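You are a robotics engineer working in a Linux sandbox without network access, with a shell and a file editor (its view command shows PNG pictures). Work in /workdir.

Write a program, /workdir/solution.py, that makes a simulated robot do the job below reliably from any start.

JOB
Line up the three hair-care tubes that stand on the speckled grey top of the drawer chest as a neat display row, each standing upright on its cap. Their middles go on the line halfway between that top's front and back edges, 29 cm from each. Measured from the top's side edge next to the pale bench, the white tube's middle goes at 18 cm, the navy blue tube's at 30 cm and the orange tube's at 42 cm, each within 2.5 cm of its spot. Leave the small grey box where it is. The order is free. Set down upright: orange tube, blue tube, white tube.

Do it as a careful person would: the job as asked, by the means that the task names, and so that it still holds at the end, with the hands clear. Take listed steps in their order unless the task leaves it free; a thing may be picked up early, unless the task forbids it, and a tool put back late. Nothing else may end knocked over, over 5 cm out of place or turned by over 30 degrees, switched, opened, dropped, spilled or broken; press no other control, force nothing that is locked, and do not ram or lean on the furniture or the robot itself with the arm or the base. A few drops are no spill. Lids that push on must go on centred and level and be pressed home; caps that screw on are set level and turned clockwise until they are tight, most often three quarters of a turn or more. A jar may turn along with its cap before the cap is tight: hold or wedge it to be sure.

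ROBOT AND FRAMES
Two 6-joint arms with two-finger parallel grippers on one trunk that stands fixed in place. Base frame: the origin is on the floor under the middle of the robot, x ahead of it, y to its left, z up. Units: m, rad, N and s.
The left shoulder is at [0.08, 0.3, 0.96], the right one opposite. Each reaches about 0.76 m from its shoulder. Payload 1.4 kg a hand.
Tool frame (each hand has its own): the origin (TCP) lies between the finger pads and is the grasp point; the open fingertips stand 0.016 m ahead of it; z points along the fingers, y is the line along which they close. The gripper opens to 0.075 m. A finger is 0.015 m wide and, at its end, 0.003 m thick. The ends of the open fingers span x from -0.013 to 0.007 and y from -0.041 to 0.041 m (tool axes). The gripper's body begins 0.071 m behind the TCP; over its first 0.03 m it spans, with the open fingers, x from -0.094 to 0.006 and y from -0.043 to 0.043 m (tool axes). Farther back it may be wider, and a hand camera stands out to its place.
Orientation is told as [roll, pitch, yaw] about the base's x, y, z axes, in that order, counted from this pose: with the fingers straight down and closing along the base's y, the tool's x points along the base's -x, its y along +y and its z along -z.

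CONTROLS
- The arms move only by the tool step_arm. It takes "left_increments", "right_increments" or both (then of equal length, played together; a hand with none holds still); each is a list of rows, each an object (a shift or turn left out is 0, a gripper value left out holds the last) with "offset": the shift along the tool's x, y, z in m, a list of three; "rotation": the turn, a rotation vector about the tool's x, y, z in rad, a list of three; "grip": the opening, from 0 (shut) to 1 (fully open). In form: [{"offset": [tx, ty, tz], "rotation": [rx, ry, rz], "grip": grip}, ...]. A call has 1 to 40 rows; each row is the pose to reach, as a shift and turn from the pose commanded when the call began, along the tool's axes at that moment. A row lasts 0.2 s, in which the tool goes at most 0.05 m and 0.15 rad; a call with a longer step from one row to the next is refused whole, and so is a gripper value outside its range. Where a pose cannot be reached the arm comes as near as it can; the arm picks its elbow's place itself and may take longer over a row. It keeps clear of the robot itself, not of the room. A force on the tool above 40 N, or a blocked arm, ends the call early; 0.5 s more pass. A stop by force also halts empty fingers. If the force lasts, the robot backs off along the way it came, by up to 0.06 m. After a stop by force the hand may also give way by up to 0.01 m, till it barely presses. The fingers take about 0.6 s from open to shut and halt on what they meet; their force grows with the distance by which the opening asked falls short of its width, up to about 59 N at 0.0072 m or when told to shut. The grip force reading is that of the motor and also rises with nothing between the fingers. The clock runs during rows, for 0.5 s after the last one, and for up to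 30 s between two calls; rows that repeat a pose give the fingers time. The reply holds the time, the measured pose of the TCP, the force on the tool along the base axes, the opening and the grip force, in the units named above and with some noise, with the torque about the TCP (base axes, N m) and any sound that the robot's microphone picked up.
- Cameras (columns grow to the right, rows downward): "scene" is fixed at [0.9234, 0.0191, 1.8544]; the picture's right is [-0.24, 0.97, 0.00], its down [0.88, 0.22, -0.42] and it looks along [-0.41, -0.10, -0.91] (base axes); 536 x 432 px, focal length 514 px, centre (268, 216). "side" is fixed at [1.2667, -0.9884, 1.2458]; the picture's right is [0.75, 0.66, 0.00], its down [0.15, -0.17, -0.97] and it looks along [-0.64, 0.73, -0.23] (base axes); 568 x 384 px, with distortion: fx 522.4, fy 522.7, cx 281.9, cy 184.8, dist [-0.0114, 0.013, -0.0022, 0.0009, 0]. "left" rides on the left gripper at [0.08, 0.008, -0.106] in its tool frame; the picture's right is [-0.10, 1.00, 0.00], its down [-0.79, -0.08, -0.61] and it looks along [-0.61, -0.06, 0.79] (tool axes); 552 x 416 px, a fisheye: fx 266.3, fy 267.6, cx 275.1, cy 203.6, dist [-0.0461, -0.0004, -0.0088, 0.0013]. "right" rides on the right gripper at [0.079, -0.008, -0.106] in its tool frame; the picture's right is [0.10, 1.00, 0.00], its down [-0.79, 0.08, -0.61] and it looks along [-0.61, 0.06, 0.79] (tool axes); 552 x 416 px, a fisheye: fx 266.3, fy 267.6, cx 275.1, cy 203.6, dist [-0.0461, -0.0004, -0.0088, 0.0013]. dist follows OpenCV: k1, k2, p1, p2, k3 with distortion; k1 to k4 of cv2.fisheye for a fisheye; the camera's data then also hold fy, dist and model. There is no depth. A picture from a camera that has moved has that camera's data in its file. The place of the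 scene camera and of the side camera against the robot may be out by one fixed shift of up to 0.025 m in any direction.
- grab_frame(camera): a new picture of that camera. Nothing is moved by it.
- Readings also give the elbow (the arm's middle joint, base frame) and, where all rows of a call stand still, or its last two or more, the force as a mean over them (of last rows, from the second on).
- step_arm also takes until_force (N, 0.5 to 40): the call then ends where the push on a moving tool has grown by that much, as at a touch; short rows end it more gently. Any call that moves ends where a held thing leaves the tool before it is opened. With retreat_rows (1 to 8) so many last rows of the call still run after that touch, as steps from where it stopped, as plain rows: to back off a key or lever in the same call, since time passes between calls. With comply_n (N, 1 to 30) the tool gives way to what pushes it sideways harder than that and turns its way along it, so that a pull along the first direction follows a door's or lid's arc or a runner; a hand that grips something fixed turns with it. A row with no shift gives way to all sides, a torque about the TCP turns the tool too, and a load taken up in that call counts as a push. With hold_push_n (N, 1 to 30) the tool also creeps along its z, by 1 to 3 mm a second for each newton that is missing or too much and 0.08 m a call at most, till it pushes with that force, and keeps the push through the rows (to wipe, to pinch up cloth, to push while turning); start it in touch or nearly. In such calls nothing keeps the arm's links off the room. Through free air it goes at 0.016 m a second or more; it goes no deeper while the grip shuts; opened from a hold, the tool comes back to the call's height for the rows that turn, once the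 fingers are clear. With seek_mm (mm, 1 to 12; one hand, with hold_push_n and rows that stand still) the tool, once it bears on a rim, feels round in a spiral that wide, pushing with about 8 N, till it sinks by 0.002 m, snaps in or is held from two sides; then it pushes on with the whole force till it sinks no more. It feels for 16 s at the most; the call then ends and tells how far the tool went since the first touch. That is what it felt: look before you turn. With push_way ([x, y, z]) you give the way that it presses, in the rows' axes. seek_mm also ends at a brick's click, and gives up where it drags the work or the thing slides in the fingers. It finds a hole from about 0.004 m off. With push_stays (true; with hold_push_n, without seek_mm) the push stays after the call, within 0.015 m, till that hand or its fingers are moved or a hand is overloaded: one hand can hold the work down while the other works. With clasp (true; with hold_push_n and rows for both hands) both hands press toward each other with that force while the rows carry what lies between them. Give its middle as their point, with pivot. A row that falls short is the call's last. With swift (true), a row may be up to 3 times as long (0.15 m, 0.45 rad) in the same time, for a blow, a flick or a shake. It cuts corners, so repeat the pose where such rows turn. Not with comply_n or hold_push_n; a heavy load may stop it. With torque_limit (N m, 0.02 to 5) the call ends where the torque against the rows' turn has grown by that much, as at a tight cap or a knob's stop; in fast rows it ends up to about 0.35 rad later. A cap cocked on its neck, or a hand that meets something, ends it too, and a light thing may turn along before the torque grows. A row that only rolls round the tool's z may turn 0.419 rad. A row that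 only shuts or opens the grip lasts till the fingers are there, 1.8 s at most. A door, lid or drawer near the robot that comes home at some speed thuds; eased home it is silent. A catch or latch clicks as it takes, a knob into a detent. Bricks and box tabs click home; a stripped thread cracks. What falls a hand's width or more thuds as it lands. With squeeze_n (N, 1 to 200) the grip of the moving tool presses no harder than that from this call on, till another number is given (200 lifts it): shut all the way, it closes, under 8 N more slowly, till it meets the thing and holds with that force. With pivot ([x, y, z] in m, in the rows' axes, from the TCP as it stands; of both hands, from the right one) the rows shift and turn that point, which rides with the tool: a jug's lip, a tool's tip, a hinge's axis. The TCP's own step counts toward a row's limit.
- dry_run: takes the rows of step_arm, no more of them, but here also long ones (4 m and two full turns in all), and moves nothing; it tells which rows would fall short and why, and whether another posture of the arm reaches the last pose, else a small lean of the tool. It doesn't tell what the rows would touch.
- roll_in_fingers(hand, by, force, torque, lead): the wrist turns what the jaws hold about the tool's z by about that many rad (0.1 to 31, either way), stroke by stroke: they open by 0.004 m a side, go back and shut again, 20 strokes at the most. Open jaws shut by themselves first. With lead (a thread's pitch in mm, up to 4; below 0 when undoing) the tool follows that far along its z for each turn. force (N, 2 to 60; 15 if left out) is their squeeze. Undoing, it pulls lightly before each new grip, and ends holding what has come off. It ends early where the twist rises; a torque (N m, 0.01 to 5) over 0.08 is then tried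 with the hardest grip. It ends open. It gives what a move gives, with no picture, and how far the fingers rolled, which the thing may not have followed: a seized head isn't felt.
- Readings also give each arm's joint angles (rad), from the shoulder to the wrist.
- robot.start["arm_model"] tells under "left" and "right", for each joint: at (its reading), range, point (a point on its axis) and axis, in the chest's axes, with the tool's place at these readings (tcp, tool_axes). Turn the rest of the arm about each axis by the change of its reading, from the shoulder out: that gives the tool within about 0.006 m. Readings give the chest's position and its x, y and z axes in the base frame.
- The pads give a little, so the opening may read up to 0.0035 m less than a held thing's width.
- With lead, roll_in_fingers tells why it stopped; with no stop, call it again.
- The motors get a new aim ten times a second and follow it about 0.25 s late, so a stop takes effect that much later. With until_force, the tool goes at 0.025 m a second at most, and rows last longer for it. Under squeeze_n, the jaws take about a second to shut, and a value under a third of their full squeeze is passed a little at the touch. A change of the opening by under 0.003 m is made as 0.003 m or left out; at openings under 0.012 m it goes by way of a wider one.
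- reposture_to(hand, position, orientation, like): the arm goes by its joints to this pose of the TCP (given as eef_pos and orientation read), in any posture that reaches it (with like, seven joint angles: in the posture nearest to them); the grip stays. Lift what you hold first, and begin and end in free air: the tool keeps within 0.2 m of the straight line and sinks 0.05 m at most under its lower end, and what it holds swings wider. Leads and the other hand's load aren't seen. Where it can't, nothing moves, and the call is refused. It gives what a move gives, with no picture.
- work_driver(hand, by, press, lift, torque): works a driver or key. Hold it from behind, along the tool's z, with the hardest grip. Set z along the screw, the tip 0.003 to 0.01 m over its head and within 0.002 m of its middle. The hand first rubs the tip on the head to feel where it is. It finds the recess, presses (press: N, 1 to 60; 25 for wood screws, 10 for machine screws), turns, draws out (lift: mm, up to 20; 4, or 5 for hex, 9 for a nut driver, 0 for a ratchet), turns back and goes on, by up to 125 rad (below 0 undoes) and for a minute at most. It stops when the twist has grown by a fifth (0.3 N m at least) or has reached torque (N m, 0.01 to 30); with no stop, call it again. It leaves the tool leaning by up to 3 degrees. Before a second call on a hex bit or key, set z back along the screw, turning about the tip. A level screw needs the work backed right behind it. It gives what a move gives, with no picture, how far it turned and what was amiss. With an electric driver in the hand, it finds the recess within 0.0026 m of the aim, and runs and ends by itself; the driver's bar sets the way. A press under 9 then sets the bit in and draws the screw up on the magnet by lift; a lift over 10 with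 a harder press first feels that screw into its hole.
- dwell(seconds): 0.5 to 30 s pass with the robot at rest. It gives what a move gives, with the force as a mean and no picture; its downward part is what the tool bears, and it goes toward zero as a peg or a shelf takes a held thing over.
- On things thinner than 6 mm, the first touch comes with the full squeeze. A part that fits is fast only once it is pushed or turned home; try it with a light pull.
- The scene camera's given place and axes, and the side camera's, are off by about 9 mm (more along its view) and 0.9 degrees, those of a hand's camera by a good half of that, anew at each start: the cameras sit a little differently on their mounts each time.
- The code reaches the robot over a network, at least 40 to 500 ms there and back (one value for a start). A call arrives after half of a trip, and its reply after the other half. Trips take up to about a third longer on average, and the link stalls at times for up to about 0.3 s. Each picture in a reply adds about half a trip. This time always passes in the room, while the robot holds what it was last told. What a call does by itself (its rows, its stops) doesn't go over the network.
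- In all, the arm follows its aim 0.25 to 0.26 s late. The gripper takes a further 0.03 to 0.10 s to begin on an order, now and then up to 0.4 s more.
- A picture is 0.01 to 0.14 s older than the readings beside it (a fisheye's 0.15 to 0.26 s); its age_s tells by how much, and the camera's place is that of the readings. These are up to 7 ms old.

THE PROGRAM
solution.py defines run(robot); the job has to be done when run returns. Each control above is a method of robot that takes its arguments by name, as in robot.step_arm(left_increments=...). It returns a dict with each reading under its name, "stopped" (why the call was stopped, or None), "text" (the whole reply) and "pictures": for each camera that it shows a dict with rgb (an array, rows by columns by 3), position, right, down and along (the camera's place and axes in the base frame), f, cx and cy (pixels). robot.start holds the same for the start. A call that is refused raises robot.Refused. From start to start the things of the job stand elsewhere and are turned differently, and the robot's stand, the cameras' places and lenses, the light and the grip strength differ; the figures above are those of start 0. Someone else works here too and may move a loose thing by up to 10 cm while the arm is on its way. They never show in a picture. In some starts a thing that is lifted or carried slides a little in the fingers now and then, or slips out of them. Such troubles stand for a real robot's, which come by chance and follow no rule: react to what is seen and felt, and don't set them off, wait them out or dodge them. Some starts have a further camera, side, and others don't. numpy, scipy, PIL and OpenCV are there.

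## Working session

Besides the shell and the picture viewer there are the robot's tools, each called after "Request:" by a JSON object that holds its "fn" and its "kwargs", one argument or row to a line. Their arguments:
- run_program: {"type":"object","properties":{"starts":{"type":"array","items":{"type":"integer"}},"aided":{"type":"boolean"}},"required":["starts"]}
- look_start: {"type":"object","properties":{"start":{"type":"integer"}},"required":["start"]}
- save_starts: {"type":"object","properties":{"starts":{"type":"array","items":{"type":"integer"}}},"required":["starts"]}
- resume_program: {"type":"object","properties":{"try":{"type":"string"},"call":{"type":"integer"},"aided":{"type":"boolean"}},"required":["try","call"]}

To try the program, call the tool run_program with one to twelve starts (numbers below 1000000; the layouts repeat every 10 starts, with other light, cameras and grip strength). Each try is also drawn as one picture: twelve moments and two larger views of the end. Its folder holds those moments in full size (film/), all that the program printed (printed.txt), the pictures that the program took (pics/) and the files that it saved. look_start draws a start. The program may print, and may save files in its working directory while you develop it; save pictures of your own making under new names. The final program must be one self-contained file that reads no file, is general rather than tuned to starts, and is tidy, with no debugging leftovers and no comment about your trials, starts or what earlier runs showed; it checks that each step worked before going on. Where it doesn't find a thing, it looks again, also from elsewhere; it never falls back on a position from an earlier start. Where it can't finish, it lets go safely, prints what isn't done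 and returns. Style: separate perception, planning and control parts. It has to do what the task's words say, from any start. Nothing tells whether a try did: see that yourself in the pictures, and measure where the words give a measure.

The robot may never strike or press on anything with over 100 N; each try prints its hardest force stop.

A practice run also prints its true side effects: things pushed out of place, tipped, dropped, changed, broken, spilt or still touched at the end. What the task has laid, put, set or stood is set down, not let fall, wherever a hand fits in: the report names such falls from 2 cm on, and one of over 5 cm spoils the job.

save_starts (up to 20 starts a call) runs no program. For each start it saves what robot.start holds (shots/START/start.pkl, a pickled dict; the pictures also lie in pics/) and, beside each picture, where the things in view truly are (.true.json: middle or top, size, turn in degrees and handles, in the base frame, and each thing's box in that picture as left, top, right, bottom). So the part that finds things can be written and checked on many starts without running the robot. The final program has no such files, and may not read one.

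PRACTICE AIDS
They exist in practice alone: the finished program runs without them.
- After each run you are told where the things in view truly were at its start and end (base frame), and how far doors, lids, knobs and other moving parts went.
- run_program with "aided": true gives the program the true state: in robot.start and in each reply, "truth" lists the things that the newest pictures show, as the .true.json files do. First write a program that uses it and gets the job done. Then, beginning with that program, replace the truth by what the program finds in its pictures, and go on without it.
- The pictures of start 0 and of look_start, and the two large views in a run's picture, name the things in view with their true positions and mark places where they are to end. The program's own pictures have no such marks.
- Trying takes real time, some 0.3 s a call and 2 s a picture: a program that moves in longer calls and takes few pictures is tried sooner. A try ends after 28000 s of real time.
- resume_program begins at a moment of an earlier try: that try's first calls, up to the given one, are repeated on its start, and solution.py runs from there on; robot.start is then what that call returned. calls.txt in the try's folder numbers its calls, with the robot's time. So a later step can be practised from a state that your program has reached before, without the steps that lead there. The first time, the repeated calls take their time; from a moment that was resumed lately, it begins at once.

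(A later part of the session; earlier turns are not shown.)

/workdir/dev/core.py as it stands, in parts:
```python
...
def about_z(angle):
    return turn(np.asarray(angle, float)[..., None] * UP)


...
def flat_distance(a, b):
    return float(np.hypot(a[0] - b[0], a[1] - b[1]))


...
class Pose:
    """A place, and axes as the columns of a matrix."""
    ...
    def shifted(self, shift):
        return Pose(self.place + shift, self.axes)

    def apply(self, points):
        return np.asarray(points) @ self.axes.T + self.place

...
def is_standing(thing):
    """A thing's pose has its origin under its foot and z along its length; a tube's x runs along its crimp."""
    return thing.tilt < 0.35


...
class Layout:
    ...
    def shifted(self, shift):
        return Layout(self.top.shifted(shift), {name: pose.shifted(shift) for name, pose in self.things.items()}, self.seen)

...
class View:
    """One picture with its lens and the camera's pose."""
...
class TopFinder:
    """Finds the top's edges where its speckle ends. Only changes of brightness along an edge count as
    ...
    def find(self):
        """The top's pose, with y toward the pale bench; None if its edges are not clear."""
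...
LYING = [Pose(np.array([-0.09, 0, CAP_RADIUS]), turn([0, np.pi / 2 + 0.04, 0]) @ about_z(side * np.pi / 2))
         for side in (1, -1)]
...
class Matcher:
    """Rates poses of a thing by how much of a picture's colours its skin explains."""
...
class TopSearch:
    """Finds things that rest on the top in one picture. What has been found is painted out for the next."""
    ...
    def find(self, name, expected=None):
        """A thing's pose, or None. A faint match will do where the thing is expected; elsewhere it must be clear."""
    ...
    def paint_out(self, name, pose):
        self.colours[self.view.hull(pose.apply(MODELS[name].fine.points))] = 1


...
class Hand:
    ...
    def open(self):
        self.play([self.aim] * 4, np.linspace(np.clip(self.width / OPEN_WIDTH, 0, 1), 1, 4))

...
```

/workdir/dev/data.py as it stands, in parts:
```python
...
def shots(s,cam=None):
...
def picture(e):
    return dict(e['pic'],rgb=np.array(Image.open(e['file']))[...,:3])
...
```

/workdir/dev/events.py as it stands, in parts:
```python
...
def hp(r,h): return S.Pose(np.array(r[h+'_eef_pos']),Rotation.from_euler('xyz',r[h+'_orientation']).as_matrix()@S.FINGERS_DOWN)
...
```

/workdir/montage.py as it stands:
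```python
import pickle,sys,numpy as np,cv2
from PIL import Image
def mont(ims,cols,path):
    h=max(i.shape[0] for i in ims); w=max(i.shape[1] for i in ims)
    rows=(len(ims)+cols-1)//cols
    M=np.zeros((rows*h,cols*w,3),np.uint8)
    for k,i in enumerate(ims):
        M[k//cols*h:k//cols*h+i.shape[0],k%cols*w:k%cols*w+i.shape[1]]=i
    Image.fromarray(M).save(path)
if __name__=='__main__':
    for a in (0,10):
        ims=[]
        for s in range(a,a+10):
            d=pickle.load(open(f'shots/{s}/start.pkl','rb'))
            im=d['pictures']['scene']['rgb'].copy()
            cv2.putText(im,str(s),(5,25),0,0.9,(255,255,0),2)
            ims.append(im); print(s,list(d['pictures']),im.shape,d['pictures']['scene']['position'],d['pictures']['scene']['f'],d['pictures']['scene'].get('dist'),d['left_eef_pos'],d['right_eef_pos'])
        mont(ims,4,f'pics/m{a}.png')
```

```bash
cd /workdir; cat src/b*.py
```

```text
# ----------------------------------------------------------------------------------------------------------
# Perception
# ----------------------------------------------------------------------------------------------------------


class View:
    """One picture with its lens and the camera's pose."""

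    def __init__(self, picture):
        self.rgb = picture["rgb"].astype(np.float32)
        self.pose = Pose(np.array(picture["position"]), Rotation.from_matrix(
            np.array([picture["right"], picture["down"], picture["along"]]).T).as_matrix())
        self.focal = np.array([picture["f"], picture.get("fy", picture["f"])])
        self.centre = np.array([picture["cx"], picture["cy"]]) - 0.5
        self.fisheye = picture.get("model") == "fisheye"
        self.dist = np.array(picture.get("dist", np.zeros(5)))
        self.size = np.array(self.rgb.shape[1::-1])

    def project(self, points):
        """Columns and rows of points."""
        local = (points - self.pose.place) @ self.pose.axes
        flat, depth = local[..., :2], local[..., 2]
        if self.fisheye:
            radius = np.maximum(np.hypot(flat[..., 0], flat[..., 1]), 1e-9)
            angle = np.arctan2(radius, depth)
            scale = angle * np.polyval(np.r_[self.dist[::-1], 1.0], angle**2) / radius
        else:
            scale = 1 / np.maximum(depth, 1e-3)
            square = np.minimum((flat**2).sum(-1) * scale**2, 2.0)
            scale = scale * np.polyval(np.r_[self.dist[[4, 1, 0]], 1.0], square)
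        return flat * scale[..., None] * self.focal + self.centre

    def shows(self, pixels, margin=2):
        return ((pixels >= margin) & (pixels <= self.size - 1 - margin)).all(-1)

    def hull(self, points):
        """A mask of the pixels that a cloud of points covers."""
        pixels, mask = self.project(points), np.zeros(self.rgb.shape[:2], np.uint8)
        pixels = pixels[self.shows(pixels, margin=-20)].round().astype(np.int32)
        if len(pixels):
            cv2.fillConvexPoly(mask, cv2.convexHull(pixels), 1)
        return cv2.dilate(mask, np.ones((3, 3))) > 0

    def relative_to(self, grey):
        return ((blur(self.rgb, 0.6) + 1) / grey).astype(np.float32)


def sample(image, pixels):
    """An image's values at pixels of any shape; its border goes on outside of it."""
    grid = pixels.reshape(pixels.shape[0], -1, 2).astype(np.float32)
    values = cv2.remap(image, grid, None, cv2.INTER_LINEAR, borderMode=cv2.BORDER_REPLICATE)
    return values.reshape(pixels.shape[:-1] + image.shape[2:])


def blur(image, sigma):
    return cv2.GaussianBlur(image, (0, 0), sigma)


def climb(score, start, spread, rounds=14, count=96):
    """The parameters with the best score near a start, by a shrinking random search, and that score."""
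    random = np.random.default_rng(0)
    spread = np.asarray(spread, float)
    mean, cover = np.zeros(len(spread)), np.eye(len(spread))
    for _ in range(rounds):
        tries = mean + random.standard_normal((count, len(spread))) @ np.linalg.cholesky(cover).T
        tries[0] = mean
        best = tries[np.argsort(-score(start + tries * spread))[:count // 8]]
        cover = 0.25 * cover + 0.75 * (best - mean).T @ (best - mean) / len(best)
        mean = best.mean(0)
    found = start + mean * spread
    return found, float(score(found[None])[0])


class TopFinder:
    """Finds the top's edges where its speckle ends. Only changes of brightness along an edge count as
    speckle, so that the edge itself and straight lines beside it do not."""
    CELL = 0.004
    AHEAD = np.array([0.62, 0.0, TOP_HEIGHT])

    def __init__(self, view):
        self.view = view
        grey = view.rgb.mean(-1)
        around = cv2.medianBlur(grey.astype(np.uint8), 31)
        self.maps = blur(np.dstack([np.log(grey + 40), np.log((around + 10.0) / (grey + 10))]).astype(np.float32), 0.7)
        light, _, shown = self.look(self.AHEAD + self.grid(0.2))
        self.grain = np.median(cv2.blur(np.abs(np.diff(light, append=0)), (11, 3))[shown])

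    def grid(self, half):
        return np.moveaxis(np.mgrid[-half:half:self.CELL, -half:half:self.CELL, :1], 0, -1)[:, :, 0]

    def look(self, points):
        """Brightness, darkness against the surroundings, and visibility at points."""
        pixels = self.view.project(points)
        return (*np.moveaxis(sample(self.maps, pixels), -1, 0), self.view.shows(pixels))

    def speckle(self, change, dark):
        """From 0 to 1: how much a stretch looks like the top, rather than smooth or like a dark groove."""
        return np.clip(2.2 * change / self.grain - 0.75, 0.0, 1.0) * np.clip(1.6 - dark / 0.12, 0.0, 1.0)

    def outline(self):
        """Rough x, y, z and yaw of the best speckled rectangle before the robot, from bird's-eye views."""
        grid, best = self.grid(0.62), (-np.inf, None)
        half = round((TOP_DEPTH + TOP_WIDTH) / 4 / self.CELL)
        for yaw in np.radians(np.arange(-45, 45, 2.5)):
            places = Pose(self.AHEAD, about_z(yaw)).apply(grid)
            light, dark, shown = self.look(places)
            total = np.zeros_like(light)
            for flip in np.asarray, np.transpose:
                speckle = self.speckle(*(cv2.blur(part, (11, 3)) for part in (np.abs(np.diff(flip(light), append=0)), flip(dark))))
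                known = cv2.erode(flip(shown).astype(np.uint8), np.ones((9, 13)), borderValue=0)
                total += flip(cv2.blur(known * (2 * speckle - 1), (2 * half, 2 * half)))
                for way in -1, 1:
                    step = known * (np.roll(speckle, 2 * way, 0) - np.roll(speckle, -2 * way, 0))
                    line = cv2.blur(step, (2 * half, 1)) / np.sqrt(cv2.blur(known * 1.0, (2 * half, 1)) + 0.05)
                    on_edge = np.roll(cv2.dilate(line, np.ones((3, 1))), -way * half, 0)
                    within = cv2.dilate(line, np.ones((2 * half - 15, 1)))
                    total += flip(on_edge - within)
            total[np.abs(grid).max(-1) > 0.3] = -np.inf
            k = np.unravel_index(total.argmax(), total.shape)
            best = max(best, (total[k], (*places[k], yaw)))
        return np.array(best[1])

    def strips(self, tops, offsets):
        """Brightness, speckle and visibility on lines beside the edges of tops, by top, edge, offset and piece."""
        outward = direction(np.radians([0, 90, 180, 270]))[:, None, None, None]
        half = np.array([TOP_DEPTH, TOP_WIDTH, TOP_DEPTH, TOP_WIDTH])[:, None, None, None, None] / 2
        along = np.arange(-70, 70).reshape(10, 14, 1) * self.CELL
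        local = outward * (half + np.reshape(offsets, (-1, 1, 1, 1))) + np.cross(UP, outward) * along
        points = tops[:, None, :3] + local.reshape(-1, 3) @ np.swapaxes(about_z(tops[:, 3]), 1, 2)
        light, dark, shown = (values.reshape((len(tops),) + local.shape[:-1]) for values in self.look(points))
        return light.mean(-1), self.speckle(np.abs(np.diff(light)).mean(-1), dark.mean(-1)), shown.all((2, 4))

    def evidence(self, tops):
        light, speckle, shown = self.strips(tops, [-0.005, -0.002, 0.002, 0.005])
        inside, outside = speckle[:, :, :2].mean(2), speckle[:, :, 2:].mean(2)
        step = np.sqrt(np.abs(light[:, :, 1] - light[:, :, 2]) + 0.01) - 0.1
        return ((inside - outside + 3 * step * speckle[:, :, 0]) * shown).mean(-1)

    def bench_side(self, top):
        """The quarter turns that bring y to the open side, across from the speckled top that adjoins."""
        _, speckle, shown = self.strips(top[None], np.linspace(0.05, 0.15, 8))
        adjoining = ((np.median(speckle, 2) - 0.5) * shown).sum(-1)[0]
        return int(adjoining.argmax()) - 3

    def score(self, tops):
        return self.evidence(tops).sum(-1) - 0.05 * ((tops[:, 2] - TOP_HEIGHT) / 0.02)**2

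    def rescaled(self, top):
        """Tries each height that the camera's error allows, with each shift across either pair of edges."""
        shifts, camera, tops = np.arange(-0.021, 0.0215, 0.002), self.view.pose.place, []
        for height in TOP_HEIGHT + np.arange(-0.044, 0.045, 0.004):
            centre = camera + (top[:3] - camera) * (height - camera[2]) / (top[2] - camera[2])
            axes = about_z(top[3])[:, :2]
            evidence = self.evidence(np.c_[centre + np.outer(shifts, axes.sum(1)), np.full(len(shifts), top[3])])
            best = [shifts[evidence[:, first::2].sum(1).argmax()] for first in (0, 1)]
            tops.append(np.r_[centre + axes @ best, top[3]])
        return tops[self.score(np.array(tops)).argmax()]

    def find(self):
        """The top's pose, with y toward the pale bench; None if its edges are not clear."""
        top = self.outline()
        top[3] += self.bench_side(top) * np.pi / 2
        top, _ = climb(self.score, top, [0.008, 0.008, 0.012, 0.015], rounds=9, count=64)
        top, _ = climb(self.score, self.rescaled(top), [0.001, 0.001, 0.002, 0.003], rounds=5, count=64)
        evidence = self.evidence(top[None])[0]
        return Pose(top[:3], about_z(top[3])) if min(evidence[::2].sum(), evidence[1::2].sum()) > 0.6 else None


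TOP_POINTS = np.mgrid[-0.5:0.5:45j, -0.5:0.5:45j, :1].reshape(3, -1).T * [TOP_DEPTH, TOP_WIDTH, 0]


def top_grey(view, top, smooth):
    """The top's own colour at each pixel: a robust fit of a constant, or of a smooth quadratic."""
    pixels = np.mgrid[:view.size[0], :view.size[1]].T
    u, v = np.moveaxis(pixels / view.size - 0.5, -1, 0)
    terms = np.dstack([np.ones_like(u)] + ([u, v, u * u, u * v, v * v] if smooth else []))
    lit = (view.rgb.mean(-1) > 15) & (pixels % 4 == 0).all(-1)
    used = lit & view.hull(top.apply(0.93 * TOP_POINTS))
    used = used if used.sum() > 100 else lit
    colours = np.log(blur(view.rgb, 1.5)[used] + 1)
    fitted = np.median(colours, 0)
    for scale in 0.25, 0.15, 0.08, 0.08:
        weight = 1 / (1 + ((colours - fitted)**2).sum(-1, keepdims=True) / (3 * scale**2))
        factors = np.linalg.lstsq(weight * terms[used], weight * colours, rcond=None)[0]
        fitted = terms[used] @ factors
    return np.exp(np.clip(terms @ factors, fitted.min(0), fitted.max(0)))


def tint(colour, softness, light_weight):
    """Colours relative to the top's as two bounded hue coordinates and a bounded brightness."""
    red, green, blue = np.moveaxis(colour, -1, 0)
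    total = red + green + blue + 0.3
    hue = np.stack([(red - green) / 1.414, (2 * blue - red - green) / 2.449], -1) / total[..., None]
    hue /= np.sqrt((hue**2).sum(-1, keepdims=True) + softness**2)
    return np.concatenate([hue, light_weight * np.tanh(np.log(total / 3.3) / 0.35)[..., None]], -1).astype(np.float32)


@dataclass(frozen=True)
class Skin:
    """A thing's surface as small patches: their middles, their areas as outward vectors, and their colours."""
    points: np.ndarray
    areas: np.ndarray
    colours: np.ndarray


def tube_skin(make, rows, columns, up_to=None):
    lower = np.linspace(0, BAND_HEIGHT, 2 * max(1, rows // 6) + 1)
    heights = np.r_[lower, np.linspace(BAND_HEIGHT, up_to or make.length, rows + 1)[1:]][:, None]
    corners = make.surface(heights, np.linspace(0, 2 * np.pi, columns + 1))
    areas = np.cross(corners[1:, 1:] - corners[:-1, :-1], corners[1:, :-1] - corners[:-1, 1:]) / 2
    points = (corners[1:, 1:] + corners[:-1, :-1] + corners[1:, :-1] + corners[:-1, 1:]).reshape(-1, 3) / 4
    x, y, z = points.T
    along = (z - BAND_HEIGHT) / (make.length - BAND_HEIGHT)
    parts = [(z < BAND_HEIGHT / 2, make.cap), (z < BAND_HEIGHT, make.band),
             ((y < 0) & (np.hypot(x / 0.022, (along - 0.45) / 0.275) < 1), make.label),
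             ((y < 0) & (np.hypot(x / 0.016, (along - 0.795) / 0.07) < 1), make.band),
             ((y > 0) & (np.abs(x) < 0.0205) & (along > 0.02) & (along < 0.91), make.label)]
    colours = np.select([where[:, None] for where, _ in parts], [np.array(COLOURS[name]) for _, name in parts],
                        np.array(COLOURS[make.body]))
    return Skin(points, areas.reshape(-1, 3), colours)


def box_skin(cells):
    steps = (np.arange(cells) + 0.5) / cells - 0.5
    face = np.stack(np.broadcast_arrays(steps[:, None], steps, 0.5), -1).reshape(-1, 3)
    faces = [(side * np.roll(face, k, 1), side * np.roll(UP, k)) for k in range(3) for side in (1, -1)]
    points = np.vstack([(patches + UP / 2) * BOX_SIZE for patches, _ in faces])
    areas = np.repeat([normal * BOX_SIZE.prod() / BOX_SIZE for _, normal in faces], cells**2, 0) / cells**2
    return Skin(points, areas, np.tile(COLOURS["blue grey"], (len(points), 1)))


@dataclass(frozen=True)
class Model:
    """How a thing is matched: its skins, its ways to rest with the yaws to try, and the settings of its tint."""
    fine: Skin
    rough: Skin
    postures: tuple
    style: tuple


STANDING = Pose(np.zeros(3), np.eye(3))
LYING = [Pose(np.array([-0.09, 0, CAP_RADIUS]), turn([0, np.pi / 2 + 0.04, 0]) @ about_z(side * np.pi / 2))
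         for side in (1, -1)]
MODELS = {name: Model(tube_skin(make, 24, 28), tube_skin(make, 7, 8),
                      ((STANDING, 6), (LYING[0], 16), (LYING[1], 16)), (0.05, 0.5)) for name, make in MAKES.items()}
MODELS["box"] = Model(box_skin(10), box_skin(3), ((STANDING, 3),), (0.02, 0.0))


@dataclass(frozen=True)
class Match:
    """Likeness is near 1 where a thing is seen and near 0 where it is not; the score also grows with its size."""
    pose: Pose
    score: float
    likeness: float


class Matcher:
    """Rates poses of a thing by how much of a picture's colours its skin explains."""

    def __init__(self, view, colours, style):
        self.view, self.style = view, style
        self.tints = {0.0: tint(colours, *style)}

    def rate(self, skin, places, axes, sigma=0.0):
        """Score and likeness of each pose, in the picture blurred by sigma."""
        if sigma not in self.tints:
            self.tints[sigma] = blur(self.tints[0.0], sigma)
        camera = ((self.view.pose.place - places)[:, None] @ axes)[:, 0]
        facing = np.maximum(camera @ skin.areas.T - (skin.points * skin.areas).sum(-1), 0)
        square = (camera**2).sum(-1)[:, None] - 2 * camera @ skin.points.T + (skin.points**2).sum(-1)
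        pixel_count = facing / (square * np.sqrt(square)) * self.view.focal.prod()
        seen = sample(self.tints[sigma], self.view.project(places[:, None] + skin.points @ np.swapaxes(axes, 1, 2)))
        expected = tint(skin.colours, *self.style)
        expected_power = pixel_count @ (expected**2).sum(-1) + 1e-9
        seen_power = np.maximum((pixel_count * (seen**2).sum(-1)).sum(-1), 0.4 * expected_power)
        strength = (pixel_count * (seen * expected).sum(-1)).sum(-1) / np.sqrt(expected_power)
        likeness = strength / np.sqrt(seen_power)
        return strength * likeness**2, likeness

    def match(self, skin, pose):
        score, likeness = self.rate(skin, pose.place[None], pose.axes[None])
        return Match(pose, float(score[0]), float(likeness[0]))


class TopSearch:
    """Finds things that rest on the top in one picture. What has been found is painted out for the next."""
    FAINT, CLEAR, SURE = 0.5, 0.66, 0.73

    def __init__(self, view, top):
        self.view, self.top = view, top
        self.colours = view.relative_to(top_grey(view, top, smooth=True))
        self.on_top = view.hull(top.apply(TOP_POINTS))[..., None]

    def resting(self, posture, spots):
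        """Places and axes of a thing at spots (x, y, yaw)."""
        spin = about_z(spots[:, 2])
        return spots * [1, 1, 0] + self.top.place[2] * UP + spin @ posture.place, spin @ posture.axes

    def refine(self, matcher, model, posture, spot):
        for sigma, spread in (2.0, [0.005, 0.005, 0.15]), (0.0, [0.002, 0.002, 0.08]):
            spot, _ = climb(lambda spots: matcher.rate(model.fine, *self.resting(posture, spots), sigma)[0],
                            spot, spread, rounds=5, count=40)
        places, axes = self.resting(posture, spot[None])
        return matcher.match(model.fine, Pose(places[0], axes[0]))

    def anywhere(self, matcher, model, posture, turns):
        """The best match of a posture, out of several peaks of a rough search of the whole top."""
        grid = self.top.apply(np.mgrid[-0.29:0.29:0.013, -0.30:0.30:0.013, :1].reshape(3, -1).T)[:, :2]
        layers = [np.c_[grid, np.full(len(grid), yaw)] for yaw in np.arange(turns) * 2 * np.pi / turns]
        scores = np.concatenate([matcher.rate(model.rough, *self.resting(posture, spots), 2.0)[0] for spots in layers])
        spots, matches = np.vstack(layers), []
        for _ in range(4):
            peak = spots[scores.argmax()]
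            scores[np.linalg.norm(spots[:, :2] - peak[:2], axis=1) < 0.04] = -np.inf
            near = np.mgrid[-0.012:0.013:0.006, -0.012:0.013:0.006, :2 * np.pi:np.pi / 12].reshape(3, -1).T + peak
            spot = near[matcher.rate(model.fine, *self.resting(posture, near), 2.0)[0].argmax()]
            matches.append(self.refine(matcher, model, posture, spot))
            if matches[-1].likeness > self.SURE:
                break
        return max(matches, key=lambda match: match.score)

    def find(self, name, expected=None):
        """A thing's pose, or None. A faint match will do where the thing is expected; elsewhere it must be clear."""
        model, best = MODELS[name], None
        matcher = Matcher(self.view, self.colours if name in MAKES else np.where(self.on_top, self.colours, 1), model.style)
        if expected and is_standing(expected):
            near = self.refine(matcher, model, STANDING, np.r_[expected.place[:2], bearing(expected.axes[:, 0])])
            best = near if near.likeness > self.FAINT else None
        for posture, turns in model.postures:
            if best and best.likeness > self.SURE:
                break
            match = self.anywhere(matcher, model, posture, turns)
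            if match.likeness > self.CLEAR and (best is None or match.score > best.score):
                best = match
        return best and best.pose

    def paint_out(self, name, pose):
        self.colours[self.view.hull(pose.apply(MODELS[name].fine.points))] = 1


def finger_outline():
    """Points on the outline of the open fingers as the hand camera sees it, and the way out of the finger at each."""
    outer = [(0.007, 0.0388, 0.013), (0.007, 0.0433, -0.015), (0.007, 0.0574, -0.048), (0.007, 0.0605, -0.058)]
    inner = [(-0.006, 0.0375, 0.013), (-0.0215, 0.0375, -0.0085), (-0.037, 0.0375, -0.030)]
    lines = [np.linspace(line[:-1], line[1:], 8, endpoint=False).reshape(-1, 3) for line in (outer, inner)]
    points, outward = np.vstack(lines), np.repeat([[0, 1, 0], [0, -1, 0]], [len(line) for line in lines], 0)
    return np.vstack([points, points * [1, -1, 1]]), np.vstack([outward, -outward])


def mount_error(view, tool):
    """How far the open fingers lie from where the camera's given place puts them, along the tool's axes."""
    light = np.log(blur(view.rgb.mean(-1), 0.8) + 8)
    points, outward = finger_outline()

    def contrast(shifts, gap):
        outside, inside = (sample(light, view.project(tool.apply(points + way * outward + shifts[:, None])))
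                           for way in (gap, -gap))
        return np.tanh((outside - inside) / 0.5).mean(-1) - 0.004 * ((shifts / 0.005)**2).sum(-1)

    shift, _ = climb(lambda shifts: contrast(shifts, 0.003), np.zeros(3), [0.006] * 3, rounds=8)
    return climb(lambda shifts: contrast(shifts, 0.0007), shift, [0.0015] * 3, rounds=8)[0]


class CloseFit:
    """Fits the lower half of a tube, which the gripper neither hides nor shades, to a hand camera's picture."""
    HEIGHT = 0.095
    SKINS = {name: tube_skin(make, 30, 32, up_to=0.095) for name, make in MAKES.items()}

    def __init__(self, view, grey, name):
        self.view, self.make, self.skin = view, MAKES[name], self.SKINS[name]
        colours = view.relative_to(grey)
        self.matcher = Matcher(view, colours, (0.08, 0.0))
        slope = cv2.Sobel(blur(np.log(colours + 0.1), 0.8), cv2.CV_32F, 1, 0) / 8
        self.edges = np.tanh(np.linalg.norm(slope, axis=-1) / 0.12)

    def outline(self, places, axes):
        """How strong the picture's edges are along both sides of the tube."""
        heights = np.linspace(0.003, self.HEIGHT, 24)
        wide, thick = self.make.section(heights)
        camera = ((self.view.pose.place - places)[:, None] @ axes)
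        u, v = camera[..., 0] / wide, camera[..., 1] / thick
        aside = np.arccos(1 / np.maximum(np.hypot(u, v), 1))
        sides = np.hstack([self.make.surface(heights, np.arctan2(v, u) + way * aside) for way in (-1, 1)])
        return sample(self.edges, self.view.project(places[:, None] + sides @ np.swapaxes(axes, 1, 2))).mean(-1)

    def fit(self, guess, doubt):
        """The match near a guess. The doubt is a shift and a turn about the grip: ahead, to the left and up."""
        pivot, doubt = guess.apply(GRIP_HEIGHT * UP), np.array(doubt)
        frame = about_z(bearing(pivot - self.view.pose.place))

        def poses(changes):
            axes = turn(changes[:, 3:] @ frame.T) @ guess.axes
            return pivot + changes[:, :3] @ frame.T - GRIP_HEIGHT * axes[..., 2], axes

        def score(changes, sigma, edge_weight=0.0):
            colour = np.log(np.maximum(self.matcher.rate(self.skin, *poses(changes), sigma)[0], 0) + 1)
            return 40 * (colour + edge_weight * self.outline(*poses(changes))) - 0.5 * ((changes / doubt)**2).sum(-1)

        tries = np.random.default_rng(0).uniform(-2.3, 2.3, (400, 6)) * doubt * [1, 1, 1, 0.3, 0.3, 1]
        change = tries[score(tries, 5.0).argmax()]
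        change, _ = climb(lambda changes: score(changes, 2.5), change, np.minimum(doubt, [0.01] * 3 + [0.2] * 3), 8, 64)
        change, _ = climb(lambda changes: score(changes, 1.0, 1.5), change, np.minimum(doubt, [0.002] * 3 + [0.025, 0.025, 0.1]), 10)
        places, axes = poses(change[None])
        return self.matcher.match(self.skin, Pose(places[0], axes[0]))

    def fit_either_face(self, guess, doubt):
        turned = guess @ Pose(np.zeros(3), about_z(np.pi))
        return max(self.fit(guess, doubt), self.fit(turned, doubt), key=lambda match: match.score)


class Eyes:
    """Takes the pictures and keeps the cameras' corrections."""

    def __init__(self, robot):
        self.robot = robot
        self.scene_shift = np.zeros(3)
        self.mounts = {side: tool_pose(robot.start, side).inverse() @ View(robot.start["pictures"][side]).pose
                       for side in SIDES}
        self.corrections = {side: [] for side in SIDES}

    def grab(self, camera):
        return View(self.robot.grab_frame(camera=camera)["pictures"][camera])

    def find_top(self):
        """An empty layout, or None. The top's height shows by how much the scene camera's is out."""
        top = TopFinder(self.grab("scene")).find()
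        if top is None:
            return None
        self.scene_shift = (TOP_HEIGHT - top.place[2]) * UP
        return Layout(top.shifted(self.scene_shift), {})

    def register(self, layout, shift):
        """Corrects the scene camera's place, and with it the layout."""
        self.scene_shift = self.scene_shift + shift
        return layout.shifted(shift)

    def find_things(self, view, layout, held=None):
        search, found = TopSearch(view, layout.top), {}
        if held:
            search.paint_out(held, layout.things[held])
        for name in MODELS:
            pose = name != held and search.find(name, layout.things.get(name))
            if pose:
                found[name] = pose
                search.paint_out(name, pose)
        return found

    def survey(self, layout, held=None):
        """The layout from a new scene picture; what does not show stays where it was last."""
        view = self.grab("scene")
        view.pose = view.pose.shifted(self.scene_shift)
        found = self.find_things(view, layout, held)
        return Layout(layout.top, {**layout.things, **found}, frozenset(found))

    def fill_in(self, layout, side):
        """Adds what only a hand's camera shows, placed against the nearest thing that both cameras show."""
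        found = self.find_things(self.grab(side), layout)
        for name in found.keys() - layout.seen:
            nearest = min(found.keys() & layout.seen, default=None,
                          key=lambda other: flat_distance(found[other].place, found[name].place))
            shift = layout.things[nearest].place - found[nearest].place if nearest else np.zeros(3)
            layout = replace(layout.with_thing(name, found[name].shifted(shift)), seen=layout.seen | {name})
        return layout

    def close_up(self, side, name, top, fingers_open):
        """A hand camera's picture, ready for fitting a tube, and the tool's pose at that time."""
        view = self.grab(side)
        tool = view.pose @ self.mounts[side].inverse()
        if fingers_open:
            self.corrections[side].append([mount_error(view, tool), top_grey(view, top, smooth=False)[0, 0]])
        error, grey = np.median(self.corrections[side], 0)
        view.pose = view.pose.shifted(-tool.axes @ error)
        return CloseFit(view, grey, name), tool
```

```bash
cd /workdir; cat dev/aid.py dev/stub.py dev/summ.py dev/events.py; python dev/summ.py 'runs/012_*'; python dev/events.py 'runs/012_*'
```

```text
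"""Development only: a recorder around the robot, and eyes that read the truth."""
import pickle, sys, numpy as np
LIDS={'orange':'conditioner flip lid','navy':'hair mask flip lid','white':'scalp cream flip lid'}
def true_tubes(S,things):
    by={t['name']:t for t in things}; out={}
    for t in things:
        if t['name'].endswith('tube'):
            n=t['name'].split()[0]; lid=by.get(LIDS[n]); c=np.array(t['centre']); half=S.MAKES[n].length/2+.0035
            if lid is None: z=S.UP; x=S.direction(np.radians(t['yaw']))
            else: z=S.unit(c-np.array(lid['centre'])); x=np.array(lid['axis'])
            if t['tilt']==0: z=S.UP
            x=S.unit(x-z*(x@z))
            out[n]=S.Pose(c-z*(half+.0005),np.c_[x,np.cross(z,x),z])
    return out
class Recorder:
    def __init__(self,S,robot,verbose=True):
        self.S,self.robot,self.start,self.Refused=S,robot,robot.start,robot.Refused
        self.last=robot.start; self.truth=robot.start.get('truth'); self.log=[]; self.n=0; self.seen={}; self.verbose=verbose; self.text=[]; self.said=set()
        S.print=lambda *a: self.say(*a)
    def say(self,*a):
        t=' '.join(map(str,a)); self.text.append('## '+t)
        if t.startswith('Done'): return
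        if t not in self.said: print(t); self.said.add(t)
    def __getattr__(self,name):
        f=getattr(self.robot,name)
        def call(**kw):
            r=f(**kw); self.n+=1
            fr=sys._getframe(1); tags=[]
            while fr and len(tags)<8:
                tags.append(fr.f_code.co_name); fr=fr.f_back
            tags=[t for t in tags if t not in ('play','g','glide','do','run','<module>','call','<lambda>','<listcomp>','main','_run_code','_run_module_as_main')][:3]
            if r.get('truth'): self.truth=r['truth']
            if name!='grab_frame': self.last=r
            self.log.append(dict(n=self.n,call=name,tags=tags,kw={k:v for k,v in kw.items() if 'increments' not in k},
                 side=next((k.split('_')[0] for k in kw if 'increments' in k),None),
                 reading={k:v for k,v in self.last.items() if k not in ('pictures','truth','text','arm_model')},truth=self.truth,
                 pics={c:{k:v for k,v in p.items() if k!='rgb'} for c,p in r.get('pictures',{}).items()}))
            if self.verbose:
                e=self.log[-1]; s=f"{self.n:3d} {self.last['clock']:6.1f} {'<'.join(tags):28s}"
                if e['side']:
                    h=e['side']; s+=f" {h[0]} {np.round(r[h+'_eef_pos'],3)} {np.round(np.degrees(r[h+'_orientation'])).astype(int)} w{r[h+'_width']*1e3:.1f} f{r[h+'_grasp_force']:.0f}"
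                else: s+=' '+str(kw.get('camera',''))
                if r.get('stopped'): s+=' STOP '+str(r['stopped'])
                if 'sound' in r['text'] or 'heard' in r['text']: s+=' '+' '.join(l for l in r['text'].split('\n') if 'sound' in l or 'heard' in l)
                if self.truth:
                    for n,t in true_tubes(self.S,self.truth).items():
                        v=np.r_[np.round((t.place-[0,0,.87])*1e3),round(np.degrees(t.tilt))].astype(int)
                        if n not in self.seen or np.abs(v-self.seen[n]).max()>0: s+=f' | {n} {v.tolist()}'
                        self.seen[n]=v
                    for t in self.truth:
                        if 'box' in t['name'] and 'hair' in t['name']:
                            if self.seen.get('box')!=t['centre']: s+=f" | box {t['centre']}"
                            self.seen['box']=t['centre']
                self.text.append(s)
            return r
        return call
    def save(self):
        pickle.dump(self.log,open('log.pkl','wb')); open('trace.txt','w').write('\n'.join(self.text)+'\n')
class TrueEyes:
    def __init__(self,S,rec): self.S,self.rec=S,rec; self.top=None; self.tubes={}
    def survey(self,hands):
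        S=self.S; self.rec.grab_frame(camera='scene'); cl=[]
        for t in self.rec.truth:
            if 'worktop' in t['name'] and 'supply chest' in t['name']: self.top=S.Pose(np.array(t['top']),np.eye(3))
            elif 'hair balm box' in t['name']: cl.append((*t['centre'][:2],.039,.998))
        self.tubes.update(true_tubes(S,self.rec.truth))
        return S.Layout(self.top,dict(self.tubes),np.array(cl).reshape(-1,4))
    def sight(self,hand,name,guess,held=False):
        self.rec.grab_frame(camera=hand.side)
        return true_tubes(self.S,self.rec.truth).get(name)
def spy(S,rec):
    """Notes what the program believes beside the trace."""
    def wrap(cls,name,note):
        f=getattr(cls,name)
        def g(self,*a,**k):
            r=f(self,*a,**k); rec.text.append('   '+note(self,r,*a,**k)); return r
        setattr(cls,name,g)
    mm=lambda v:np.round(np.array(v)*1e3).astype(int).tolist()
    wrap(S.Eyes,'survey',lambda s,r,*a,**k:'saw '+' '.join(f"{n[0]}{mm(p.place[:2]-r.top.place[:2])}{'' if n in r.seen else '?'}{'' if S.is_standing(p) else 'L'}" for n,p in r.things.items())+f' top{mm(r.top.place[:2])}')
    wrap(S.CloseFit,'fit',lambda s,r,g,*a:f"fit q{r.likeness:.2f} foot{mm(r.pose.place-[0,0,.87])} d{mm(r.pose.place-g.place)} lean{np.degrees(r.pose.axes[:2,2]).round(1).tolist()}")
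    wrap(S.Job,'sight',lambda s,r,h,*a:f"in hand {mm((r.apply([0,0,.09])-h.pose.place)@S.about_z(S.bearing(h.pose.axes[:,2])))} lead{mm(h.lead)}")
    f0=S.Hand.glide
    def glide(self,want,step):
        before=self.pose; f0(self,want,step); rec.log[-1]['hand']=dict(before=(before.place,before.axes),want=(want.place,want.axes),lead=self.lead.copy(),error=self.error(),base=self.arm.base,holds=self.holds)
    S.Hand.glide=glide
    wrap(S.Planner,'next_move',lambda s,r,*a:'plan '+(f"{r.name} {r.side} {r.path.round(3).tolist()} {r.cost:.1f}" if r else 'none'))
import sys
sys.path.insert(0,'/workdir/dev')
import core as S, aid
def run(robot):
    rec=aid.Recorder(S,robot); aid.spy(S,rec)
    try: S.run(rec)
    finally: rec.save()
import sys,glob,pickle,numpy as np
sys.path.insert(0,'/workdir/dev')
import core as S, aid
from events import hp
for d in sorted(sum((glob.glob(a) for a in sys.argv[1:]),[]),key=lambda d:int(d.split('start')[1])):
    L=pickle.load(open(d+'/log.pkl','rb')); T={}; top=None; tilt={}; drops=[]; lifts=[]; prev=None; brush=[]
    for e in L:
        new=aid.true_tubes(S,e['truth']); old=dict(T); T.update(new)
        for t in e['truth']:
            if 'supply chest worktop' in t['name']: top=np.array(t['top'])
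        for n,t in new.items():
            tilt[n]=max(tilt.get(n,0),np.degrees(t.tilt))
            near=[h for h in S.SIDES if np.linalg.norm(hp(e['reading'],h).place-t.apply([0,0,.09]))<.04]
            held=near and e['reading'][near[0]+'_width']<.07
            if e['tags'][:1]==['open'] and near: drops.append(f"{(old[n].place[2]-.87)*1e3:.0f}/{np.degrees(old[n].tilt):.0f}")
            elif held and 'hover' in e['tags']: lifts.append((t.place[2]-.87)*1e3)
            elif not held and n in old and (np.linalg.norm(t.place-old[n].place)>.002 or t.tilt>.02): brush.append(f"{e['n']}:{n[0]}{np.linalg.norm(t.place-old[n].place)*1e3:.0f}mm{np.degrees(t.tilt):.0f}deg")
    miss=[round(1e3*S.flat_distance(T[n].place,top+[0,.3-S.SPOT_FROM_BENCH_EDGE[n],0])) for n in S.MAKES]
    print(d[5:],'miss',miss,'maxtilt',[round(tilt[n]) for n in S.MAKES],'release z/tilt',' '.join(drops),'lift',np.percentile(lifts,[0,50,100]).round().astype(int),brush or '')
import sys,pickle,glob,numpy as np
sys.path.insert(0,'/workdir/dev')
import core as S, aid
from scipy.spatial.transform import Rotation
def hp(r,h): return S.Pose(np.array(r[h+'_eef_pos']),Rotation.from_euler('xyz',r[h+'_orientation']).as_matrix()@S.FINGERS_DOWN)
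if __name__=='__main__':
  for d in sorted(sum((glob.glob(a) for a in sys.argv[1:]),[])):
    L=pickle.load(open(d+'/log.pkl','rb')); prev=None; out=[]; held=None
    for e in L:
        T=aid.true_tubes(S,e['truth']); r=e['reading']
        for t in e['truth']:
            if 'hair balm box' in t['name']: T['box']=S.Pose(np.array(t['centre']),np.eye(3))
        for n,t in T.items():
            near=[h for h in('left','right') if np.linalg.norm(hp(r,h).place-t.apply([0,0,.09]))<.03]
            if near and r[near[0]+'_width']<.07:
                loc=hp(r,near[0]).inverse()@t
                if held and held[0]==n:
                    ds=(loc.place-held[1].place)@loc.axes[:,2]; da=np.degrees(np.linalg.norm(S.swing(loc.axes[:,2],held[1].axes[:,2]))); dw=r[near[0]+'_width']-held[2]
                    if abs(ds)>.003 or da>3 or abs(dw)>.0004: out.append(f"{e['n']} {n} slide {ds*1e3:.0f}mm {da:.0f}deg dw {dw*1e3:.1f}")
                held=(n,loc,r[near[0]+'_width'])
            elif prev and n in prev and not near:
                if held and held[0]==n: held=None
                dd=np.linalg.norm(t.place-prev[n].place)
                if dd>.003: out.append(f"{e['n']} {e['tags'][:2]} {n} moved {dd*1e3:.0f} tilt {np.degrees(t.tilt):.0f}")
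            elif near and held and held[0]==n: held=None
        if r.get('stopped') and e['call']!='grab_frame': out.append(f"{e['n']} STOP {r['stopped']}")
        prev={**(prev or {}),**T}
    print(d,out)
012_start21 miss [2, 2, 4] maxtilt [4, 2, 2] release z/tilt 0/2 0/1 0/1 lift [ 5 17 27] 
012_start22 miss [7, 4, 3] maxtilt [2, 2, 1] release z/tilt 0/0 0/0 0/1 0/1 lift [ 3 18 25] 
012_start24 miss [6, 1, 8] maxtilt [2, 2, 2] release z/tilt 0/1 0/2 0/1 lift [ 5 19 25] 
012_start25 miss [8, 1, 3] maxtilt [2, 4, 3] release z/tilt 0/1 0/2 1/2 lift [ 5 15 25] 
012_start27 miss [4, 9, 7] maxtilt [2, 2, 2] release z/tilt 0/1 0/2 0/2 0/1 lift [ 1 17 26] 
012_start28 miss [2, 8, 2] maxtilt [2, 3, 5] release z/tilt 0/1 1/3 1/5 lift [ 2 16 23] 
012_start29 miss [8, 5, 5] maxtilt [2, 2, 5] release z/tilt 0/0 0/1 0/3 lift [ 0 15 23] 
runs/012_start21 []
runs/012_start22 []
runs/012_start24 ['27 orange slide -2mm 1deg dw -1.3', '29 orange slide -0mm 1deg dw -1.0', '59 navy slide 0mm 2deg dw -1.4']
runs/012_start25 ['94 white slide -5mm 2deg dw -1.9']
runs/012_start27 ['31 orange slide 1mm 1deg dw -0.7']
runs/012_start28 ['89 white slide -2mm 0deg dw -1.3', '92 white slide -4mm 0deg dw -2.0', '94 white slide -4mm 0deg dw -1.5']
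runs/012_start29 ['84 white slide 0mm 3deg dw -2.8']
```

```bash
cd /workdir; grep -n -E "saw|##|plan|box" runs/012_start22/trace.txt | cut -c1-200 | head -50; ls runs/012_start22 runs/012_start22/pics | head -40
```

```text
9:   saw o[-117, 115] n[-100, 245] w[-109, -26] b[319, 294] top[665, 20]
10:   plan orange right [[0.548, 0.135, 0.419], [0.44, 0.079, 0.226], [0.491, -0.121, 0.279]] 4.3
13:   saw o[-117, 115] n[-100, 245] w[-109, -26] b[346, 318] top[665, 20]
14:## Setback: the box thing is not where it was.
16:   saw o[-117, 115] n[-100, 245] w[-109, -26] b[363, 332] top[665, 20]
17:   plan orange right [[0.548, 0.135, 0.419], [0.44, 0.079, 0.226], [0.491, -0.121, 0.279]] 4.3
20:   saw o[-117, 115] n[-100, 245] w[-109, -26] b[386, 351] top[665, 20]
21:## Setback: the box thing is not where it was.
23:   saw o[-117, 115] n[-100, 245] w[-109, -26] b[401, 364] top[665, 20]
24:   plan orange right [[0.548, 0.135, 0.419], [0.44, 0.079, 0.226], [0.491, -0.121, 0.279]] 4.3
27:   saw o[-117, 115] n[-100, 245] w[-109, -26] b[403, 366] top[665, 20]
28: 17   42.9 approach<step                r [0.446 0.092 0.99 ] [  1 -70  23] w75.1 f0 | box [0.84, 0.184, 0.934]
30:   saw o[-117, 115] n[-100, 245] w[-109, -26] b[404, 367] top[665, 20]
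54:   saw o[-117, 115]? n[-100, 245] w[-109, -26] b[405, 368] top[668, 25]
71:   saw o[-182, -139] n[-100, 246] w[-109, -26] b[408, 371] top[668, 25]
72:   plan white left [[0.559, -0.002, -0.419], [0.613, 0.071, -0.392], [0.668, 0.145, 0.14]] 3.9
76:   saw o[-182, -139] n[-100, 245] w[-109, -26] b[414, 376] top[668, 25]
79:   saw o[-182, -139] n[-100, 245] w[-109, -26] b[412, 375] top[668, 25]
103:   saw o[-182, -139] n[-100, 245] w[-109, -26]? b[413, 376] top[666, 15]
119:   saw o[-182, -139] n[-100, 245] w[-1, 119] b[412, 374] top[666, 15]
120:   plan orange right [[0.484, -0.124, 0.419], [0.575, -0.115, 0.345], [0.666, -0.105, 0.279]] 3.6
124:   saw o[-182, -139] n[-100, 245] w[-1, 119] b[416, 378] top[666, 15]
127:   saw o[-182, -139] n[-100, 245] w[-1, 119] b[415, 378] top[666, 15]
152:   saw o[-182, -139]? n[-100, 245] w[-1, 119] b[414, 375] top[665, 20]
168:   saw o[0, -113] n[-100, 245] w[-1, 119] b[412, 375] top[665, 20]
169:   plan navy left [[0.565, 0.266, -0.14], [0.54, 0.08, -0.151], [0.665, 0.02, -0.14]] 4.9
173:   saw o[0, -112] n[-100, 245] w[-1, 119] b[414, 376] top[665, 20]
176:   saw o[0, -112] n[-100, 245] w[-1, 119] b[412, 375] top[665, 20]
200:   saw o[0, -113] n[-100, 245]? w[-1, 119] b[415, 377] top[670, 18]
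217:   saw o[0, -113] n[3, -4] w[-1, 119] b[414, 376] top[670, 18]
220:   saw o[0, -113] n[3, -4] w[-1, 119] b[417, 379] top[670, 18]
221:## Done: the orange tube stands 7 mm from its spot.
222:## Done: the navy tube stands 5 mm from its spot.
223:## Done: the white tube stands 1 mm from its spot.
runs/012_start22:
calls.txt
film
film.png
log.pkl
pics
printed.txt
solution.py
trace.txt

runs/012_start22/pics:
000_left.json
000_left.png
000_right.json
000_right.png
000_scene.json
000_scene.png
000_side.json
000_side.png
008_scene.json
008_scene.png
009_scene.json
009_scene.png
012_scene.json
012_scene.png
013_scene.json
013_scene.png
016_scene.json
016_scene.png
017_scene.json
017_scene.png
020_scene.json
020_scene.png
022_scene.json
022_scene.png
023_right.json
023_right.png
025_right.json
025_right.png
030_right.json
```

```bash
cd /workdir; grep -n -E "saw|##|plan" runs/009_start23/trace.txt | cut -c1-200 | head -50; tail -5 runs/012_start22/trace.txt; cat runs/012_start22/printed.txt
```

```text
13:   saw o[-188, 0] n[-169, 130] w[-180, -140] b[102, 47] top[605, -25]
14:   plan orange left [[0.417, -0.024, -0.14], [0.53, -0.064, -0.381], [0.604, -0.145, -0.559]] 6.4
17:   saw o[-188, 0] n[-169, 130] w[-180, -140] b[102, 47] top[605, -25]
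20:   saw o[-188, 0] n[-169, 130] w[-180, -140] b[102, 47] top[605, -25]
24:## Setback: the orange tube has no clear way from here.
28:   saw o[-188, 0] n[-169, 130] w[-180, -140] b[102, 48] top[622, -51]
29:   plan orange right [[0.434, -0.051, 0.419], [0.598, 0.059, 1.148], [0.622, -0.171, 0.838]] 10.2
33:   saw o[-188, 0] n[-169, 130] w[-180, -140] b[102, 47] top[622, -51]
36:   saw o[-188, 0] n[-169, 130] w[-180, -141] b[102, 47] top[622, -51]
53:   saw o[-188, 0]? n[-169, 130] w[-180, -141] b[102, 47] top[624, -22]
75:   saw o[6, -119] n[-169, 130] w[-180, -140] b[102, 47] top[624, -22]
76:   plan navy left [[0.455, 0.108, -0.419], [0.539, 0.043, -0.492], [0.624, -0.022, -0.419]] 3.7
80:   saw o[6, -119] n[-169, 130] w[-180, -140] b[102, 47] top[624, -22]
83:   saw o[6, -120] n[-169, 130] w[-180, -140] b[102, 47] top[624, -22]
103:   saw o[6, -119] n[-169, 130]? w[-180, -140] b[102, 47] top[628, -43]
124:   saw o[6, -119] n[9, -2] w[-180, -140] b[102, 47] top[628, -43]
125:   plan white left [[0.448, -0.184, -0.838], [0.553, 0.017, -0.801], [0.628, 0.077, -0.559]] 4.1
128:   saw o[6, -119] n[9, -2] w[-180, -141] b[102, 48] top[628, -43]
131:   saw o[6, -119] n[9, -2] w[-180, -141] b[102, 47] top[628, -43]
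151:   saw o[6, -119] n[9, -2] w[-180, -140]? b[102, 47] top[620, -48]
171:   saw o[6, -119] n[9, -2] w[-6, 113] b[102, 47] top[620, -48]
174:   saw o[6, -119] n[9, -2] w[-6, 113] b[102, 47] top[620, -48]
175:## Done: the orange tube stands 6 mm from its spot.
176:## Done: the navy tube stands 9 mm from its spot.
177:## Done: the white tube stands 10 mm from its spot.
146  221.5 grab<survey<look             scene
   saw o[0, -113] n[3, -4] w[-1, 119] b[417, 379] top[670, 18]
## Done: the orange tube stands 7 mm from its spot.
## Done: the navy tube stands 5 mm from its spot.
## Done: the white tube stands 1 mm from its spot.
Setback: the box thing is not where it was.
```

View /workdir/runs/012_start22/pics/009_scene.png

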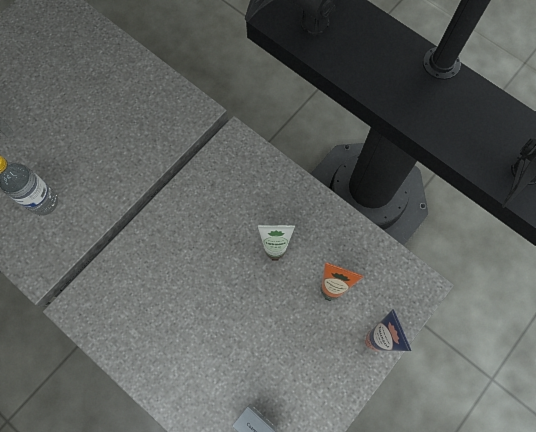

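```bash
cd /workdir; cat dev/data.py dev/t_track.py; ls shots | tr '\n' ' '; ls dev
```

```text
import sys,pickle,glob,numpy as np,os
sys.path.insert(0,'/workdir/dev'); sys.path.insert(0,'/workdir')
import core as S, aid
from PIL import Image
from events import hp
from montage import mont
np.set_printoptions(precision=3,suppress=True,linewidth=200)
def rundir(s):
    return sorted(glob.glob(f'/workdir/runs/00[678]_start{s}'))[-1] if isinstance(s,int) else s
def shots(s,cam=None):
    d=rundir(s); L=pickle.load(open(d+'/log.pkl','rb')); out=[]; top=None; box=None
    for e in L:
        for t in e['truth'] or []:
            if 'supply chest worktop' in t['name']: top=np.array(t['top'])
            if 'hair balm box' in t['name']: box=t
    known={}; files=iter(sorted(f for f in glob.glob(d+'/pics/*.png') if '/000_' not in f))
    for e in L:
        if e['truth']: known={**known,**aid.true_tubes(S,e['truth'])}
        for c,p in e['pics'].items():
            f=next(files); assert f.endswith(c+'.png')
            if cam is None or c in cam:
                out.append(dict(e,cam=c,pic=p,file=f,tubes=known,top=top,box=box,run=d))
    return out
def picture(e):
    return dict(e['pic'],rgb=np.array(Image.open(e['file']))[...,:3])
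def start(s): return pickle.load(open(f'/workdir/shots/{s}/start.pkl','rb'))
from data import *
import time
tops={s:S.Pose(*v) for s,v in pickle.load(open('dev/tops.pkl','rb')).items()}
R=[]
for s in map(int,sys.argv[1:]):
  E=shots(s,('scene',)); top=tops[s]; T=0
  for k,e in enumerate(E):
    v=S.View(picture(e)); t=time.time(); b=e['box']
    true={n:top@p.shifted(-e['top']) for n,p in {**e['tubes'],'box':S.Pose(np.array(b['centre'])-[0,0,.064],S.about_z(np.radians(b['yaw'])))}.items()}
    held=[n for n in e['tubes'] if 'carry' in e['tags'] and any(np.linalg.norm(hp(e['reading'],h).place-e['tubes'][n].apply([0,0,.09]))<.035 for h in S.SIDES)]
    search=S.TopSearch(v,top); o=''
    for n in held: search.paint_out(n,true[n])
    for n in S.MODELS:
        if n in held: continue
        m=search.find(n,None if k==0 else true[n].shifted([.004,-.004,0])); err=S.flat_distance(m.pose.place,true[n].place)*1e3
        if m.likeness>.52: search.paint_out(n,m.pose)
        R.append((list(S.MODELS).index(n),err,m.likeness))
        if err>7 or m.likeness<.6 or not S.is_standing(m.pose): o+=f" {n[0]} e{err:.0f} q{m.likeness:.2f} s{m.score:.1f}{'' if S.is_standing(m.pose) else ' LYING'};"
    T+=time.time()-t
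    if o: print(s,e['n'],e['tags'][-1][:5],o)
  print(s,len(E),f'{T:.0f}s',end=' | ')
R=np.array(R); print()
for c in range(4): r=R[R[:,0]==c]; print(c,np.percentile(r[:,1],[50,90,100]),np.percentile(r[:,2],[0,10,50]))
0 1 10 11 12 13 14 15 16 17 18 19 2 3 4 5 6 7 8 9 __pycache__
aid.py
cam.py
close.sh
core.py
data.py
dbgplan.py
events.py
fing.py
kin.py
plotplan.py
r_close.py
stub.py
summ.py
t_absent.py
t_chain.py
t_close.py
t_first.py
t_scene.py
t_scene2.py
t_top.py
t_track.py
tops.pkl
truthlay.py
unwrap.py
v1.py
v2.py
v3.py
v4.py
v5.py
```

```bash
cd /workdir; cat > dev/t_track.py <<'EOF'
from data import *
import time,os
cache='dev/tops2.pkl'
tops=pickle.load(open(cache,'rb')) if os.path.exists(cache) else {}
every=int(os.environ.get('EVERY',1))
R=[]; last={}
m0=S.Matcher.match
def match(self,skin,pose):
    m=m0(self,skin,pose); last[id(pose)]=m; return m
S.Matcher.match=match
for d in sorted(sum((glob.glob(a) for a in sys.argv[1:]),[])):
  E=shots(d,('scene',)); T=0; s=d.split('/')[-1]
  if s not in tops:
      t=S.TopFinder(S.View(picture(E[0]))).find(); tops[s]=(t.place,t.axes)
      pickle.dump({**(pickle.load(open(cache,'rb')) if os.path.exists(cache) else {}),**tops},open(cache,'wb'))
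  top=S.Pose(*tops[s]); O=''
  for k,e in list(enumerate(E))[::every]:
    v=S.View(picture(e)); t=time.time(); b=e['box']
    true={n:top@p.shifted(-e['top']) for n,p in {**e['tubes'],'box':S.Pose(np.array(b['centre'])-[0,0,.064],S.about_z(np.radians(b['yaw'])))}.items()}
    held=[n for n in e['tubes'] if any(np.linalg.norm(hp(e['reading'],h).place-e['tubes'][n].apply([0,0,.09]))<.035 for h in S.SIDES)]
    search=S.TopSearch(v,top); o=''
    for n in held: search.paint_out(n,true[n])
    for n in S.MODELS:
        if n in held: continue
        p=search.find(n,None if k==0 else true[n].shifted([.004,-.004,0]))
        if p is None: o+=f' {n[0]}:none'; continue
        m=last[id(p)]; err=S.flat_distance(p.place,true[n].place)*1e3
        search.paint_out(n,p)
        R.append((list(S.MODELS).index(n),err,m.likeness))
        if err>(7 if n!='box' else 12) or m.likeness<.6 or not S.is_standing(p): o+=f" {n[0]} e{err:.0f} q{m.likeness:.2f}{'' if S.is_standing(p) else ' LYING'};"
    T+=time.time()-t
    if o: O+=f" [{e['n']}{o}]"
  if O: print(s,O)
R=np.array(R)
for c in range(4): r=R[R[:,0]==c]; print(c,len(r),np.percentile(r[:,1],[50,90,100]),np.percentile(r[:,2],[0,10,50]))
EOF
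(EVERY=3 python dev/t_track.py 'runs/00[678]_*' > /tmp/a.txt 2>&1 &) ; EVERY=3 python dev/t_track.py 'runs/009_start2[36]' 'runs/01[12]_*'; sleep 100; cat /tmp/a.txt
```

```text
012_start22  [7 b e194 q1.00;] [11 b e84 q1.00;] [16 b e65 q1.00;] [46 b e72 q1.00;] [65 b e76 q1.00;] [83 b e65 q1.00;] [114 b e67 q1.00;] [144 b e69 q1.00;]
0 56 [2.392 3.601 4.064] [0.813 0.821 0.862]
1 55 [2.303 4.3   5.499] [0.722 0.78  0.865]
2 47 [1.148 2.593 2.988] [0.781 0.792 0.877]
3 56 [  2.692  66.29  193.945] [0.935 0.955 0.978]
```

```bash
cd /workdir; sleep 60; cat /tmp/a.txt; pgrep -f t_track
```

```text
007_start6  [56 w:none]
007_start7  [90 w e2 q0.58;] [106 w e2 q0.59;]
0 106 [2.125 2.925 3.397] [0.831 0.843 0.875]
1 110 [2.001 3.278 4.712] [0.634 0.785 0.877]
2 123 [1.084 2.486 4.076] [0.583 0.761 0.888]
3 128 [2.748 4.739 9.761] [0.902 0.932 0.968]
```

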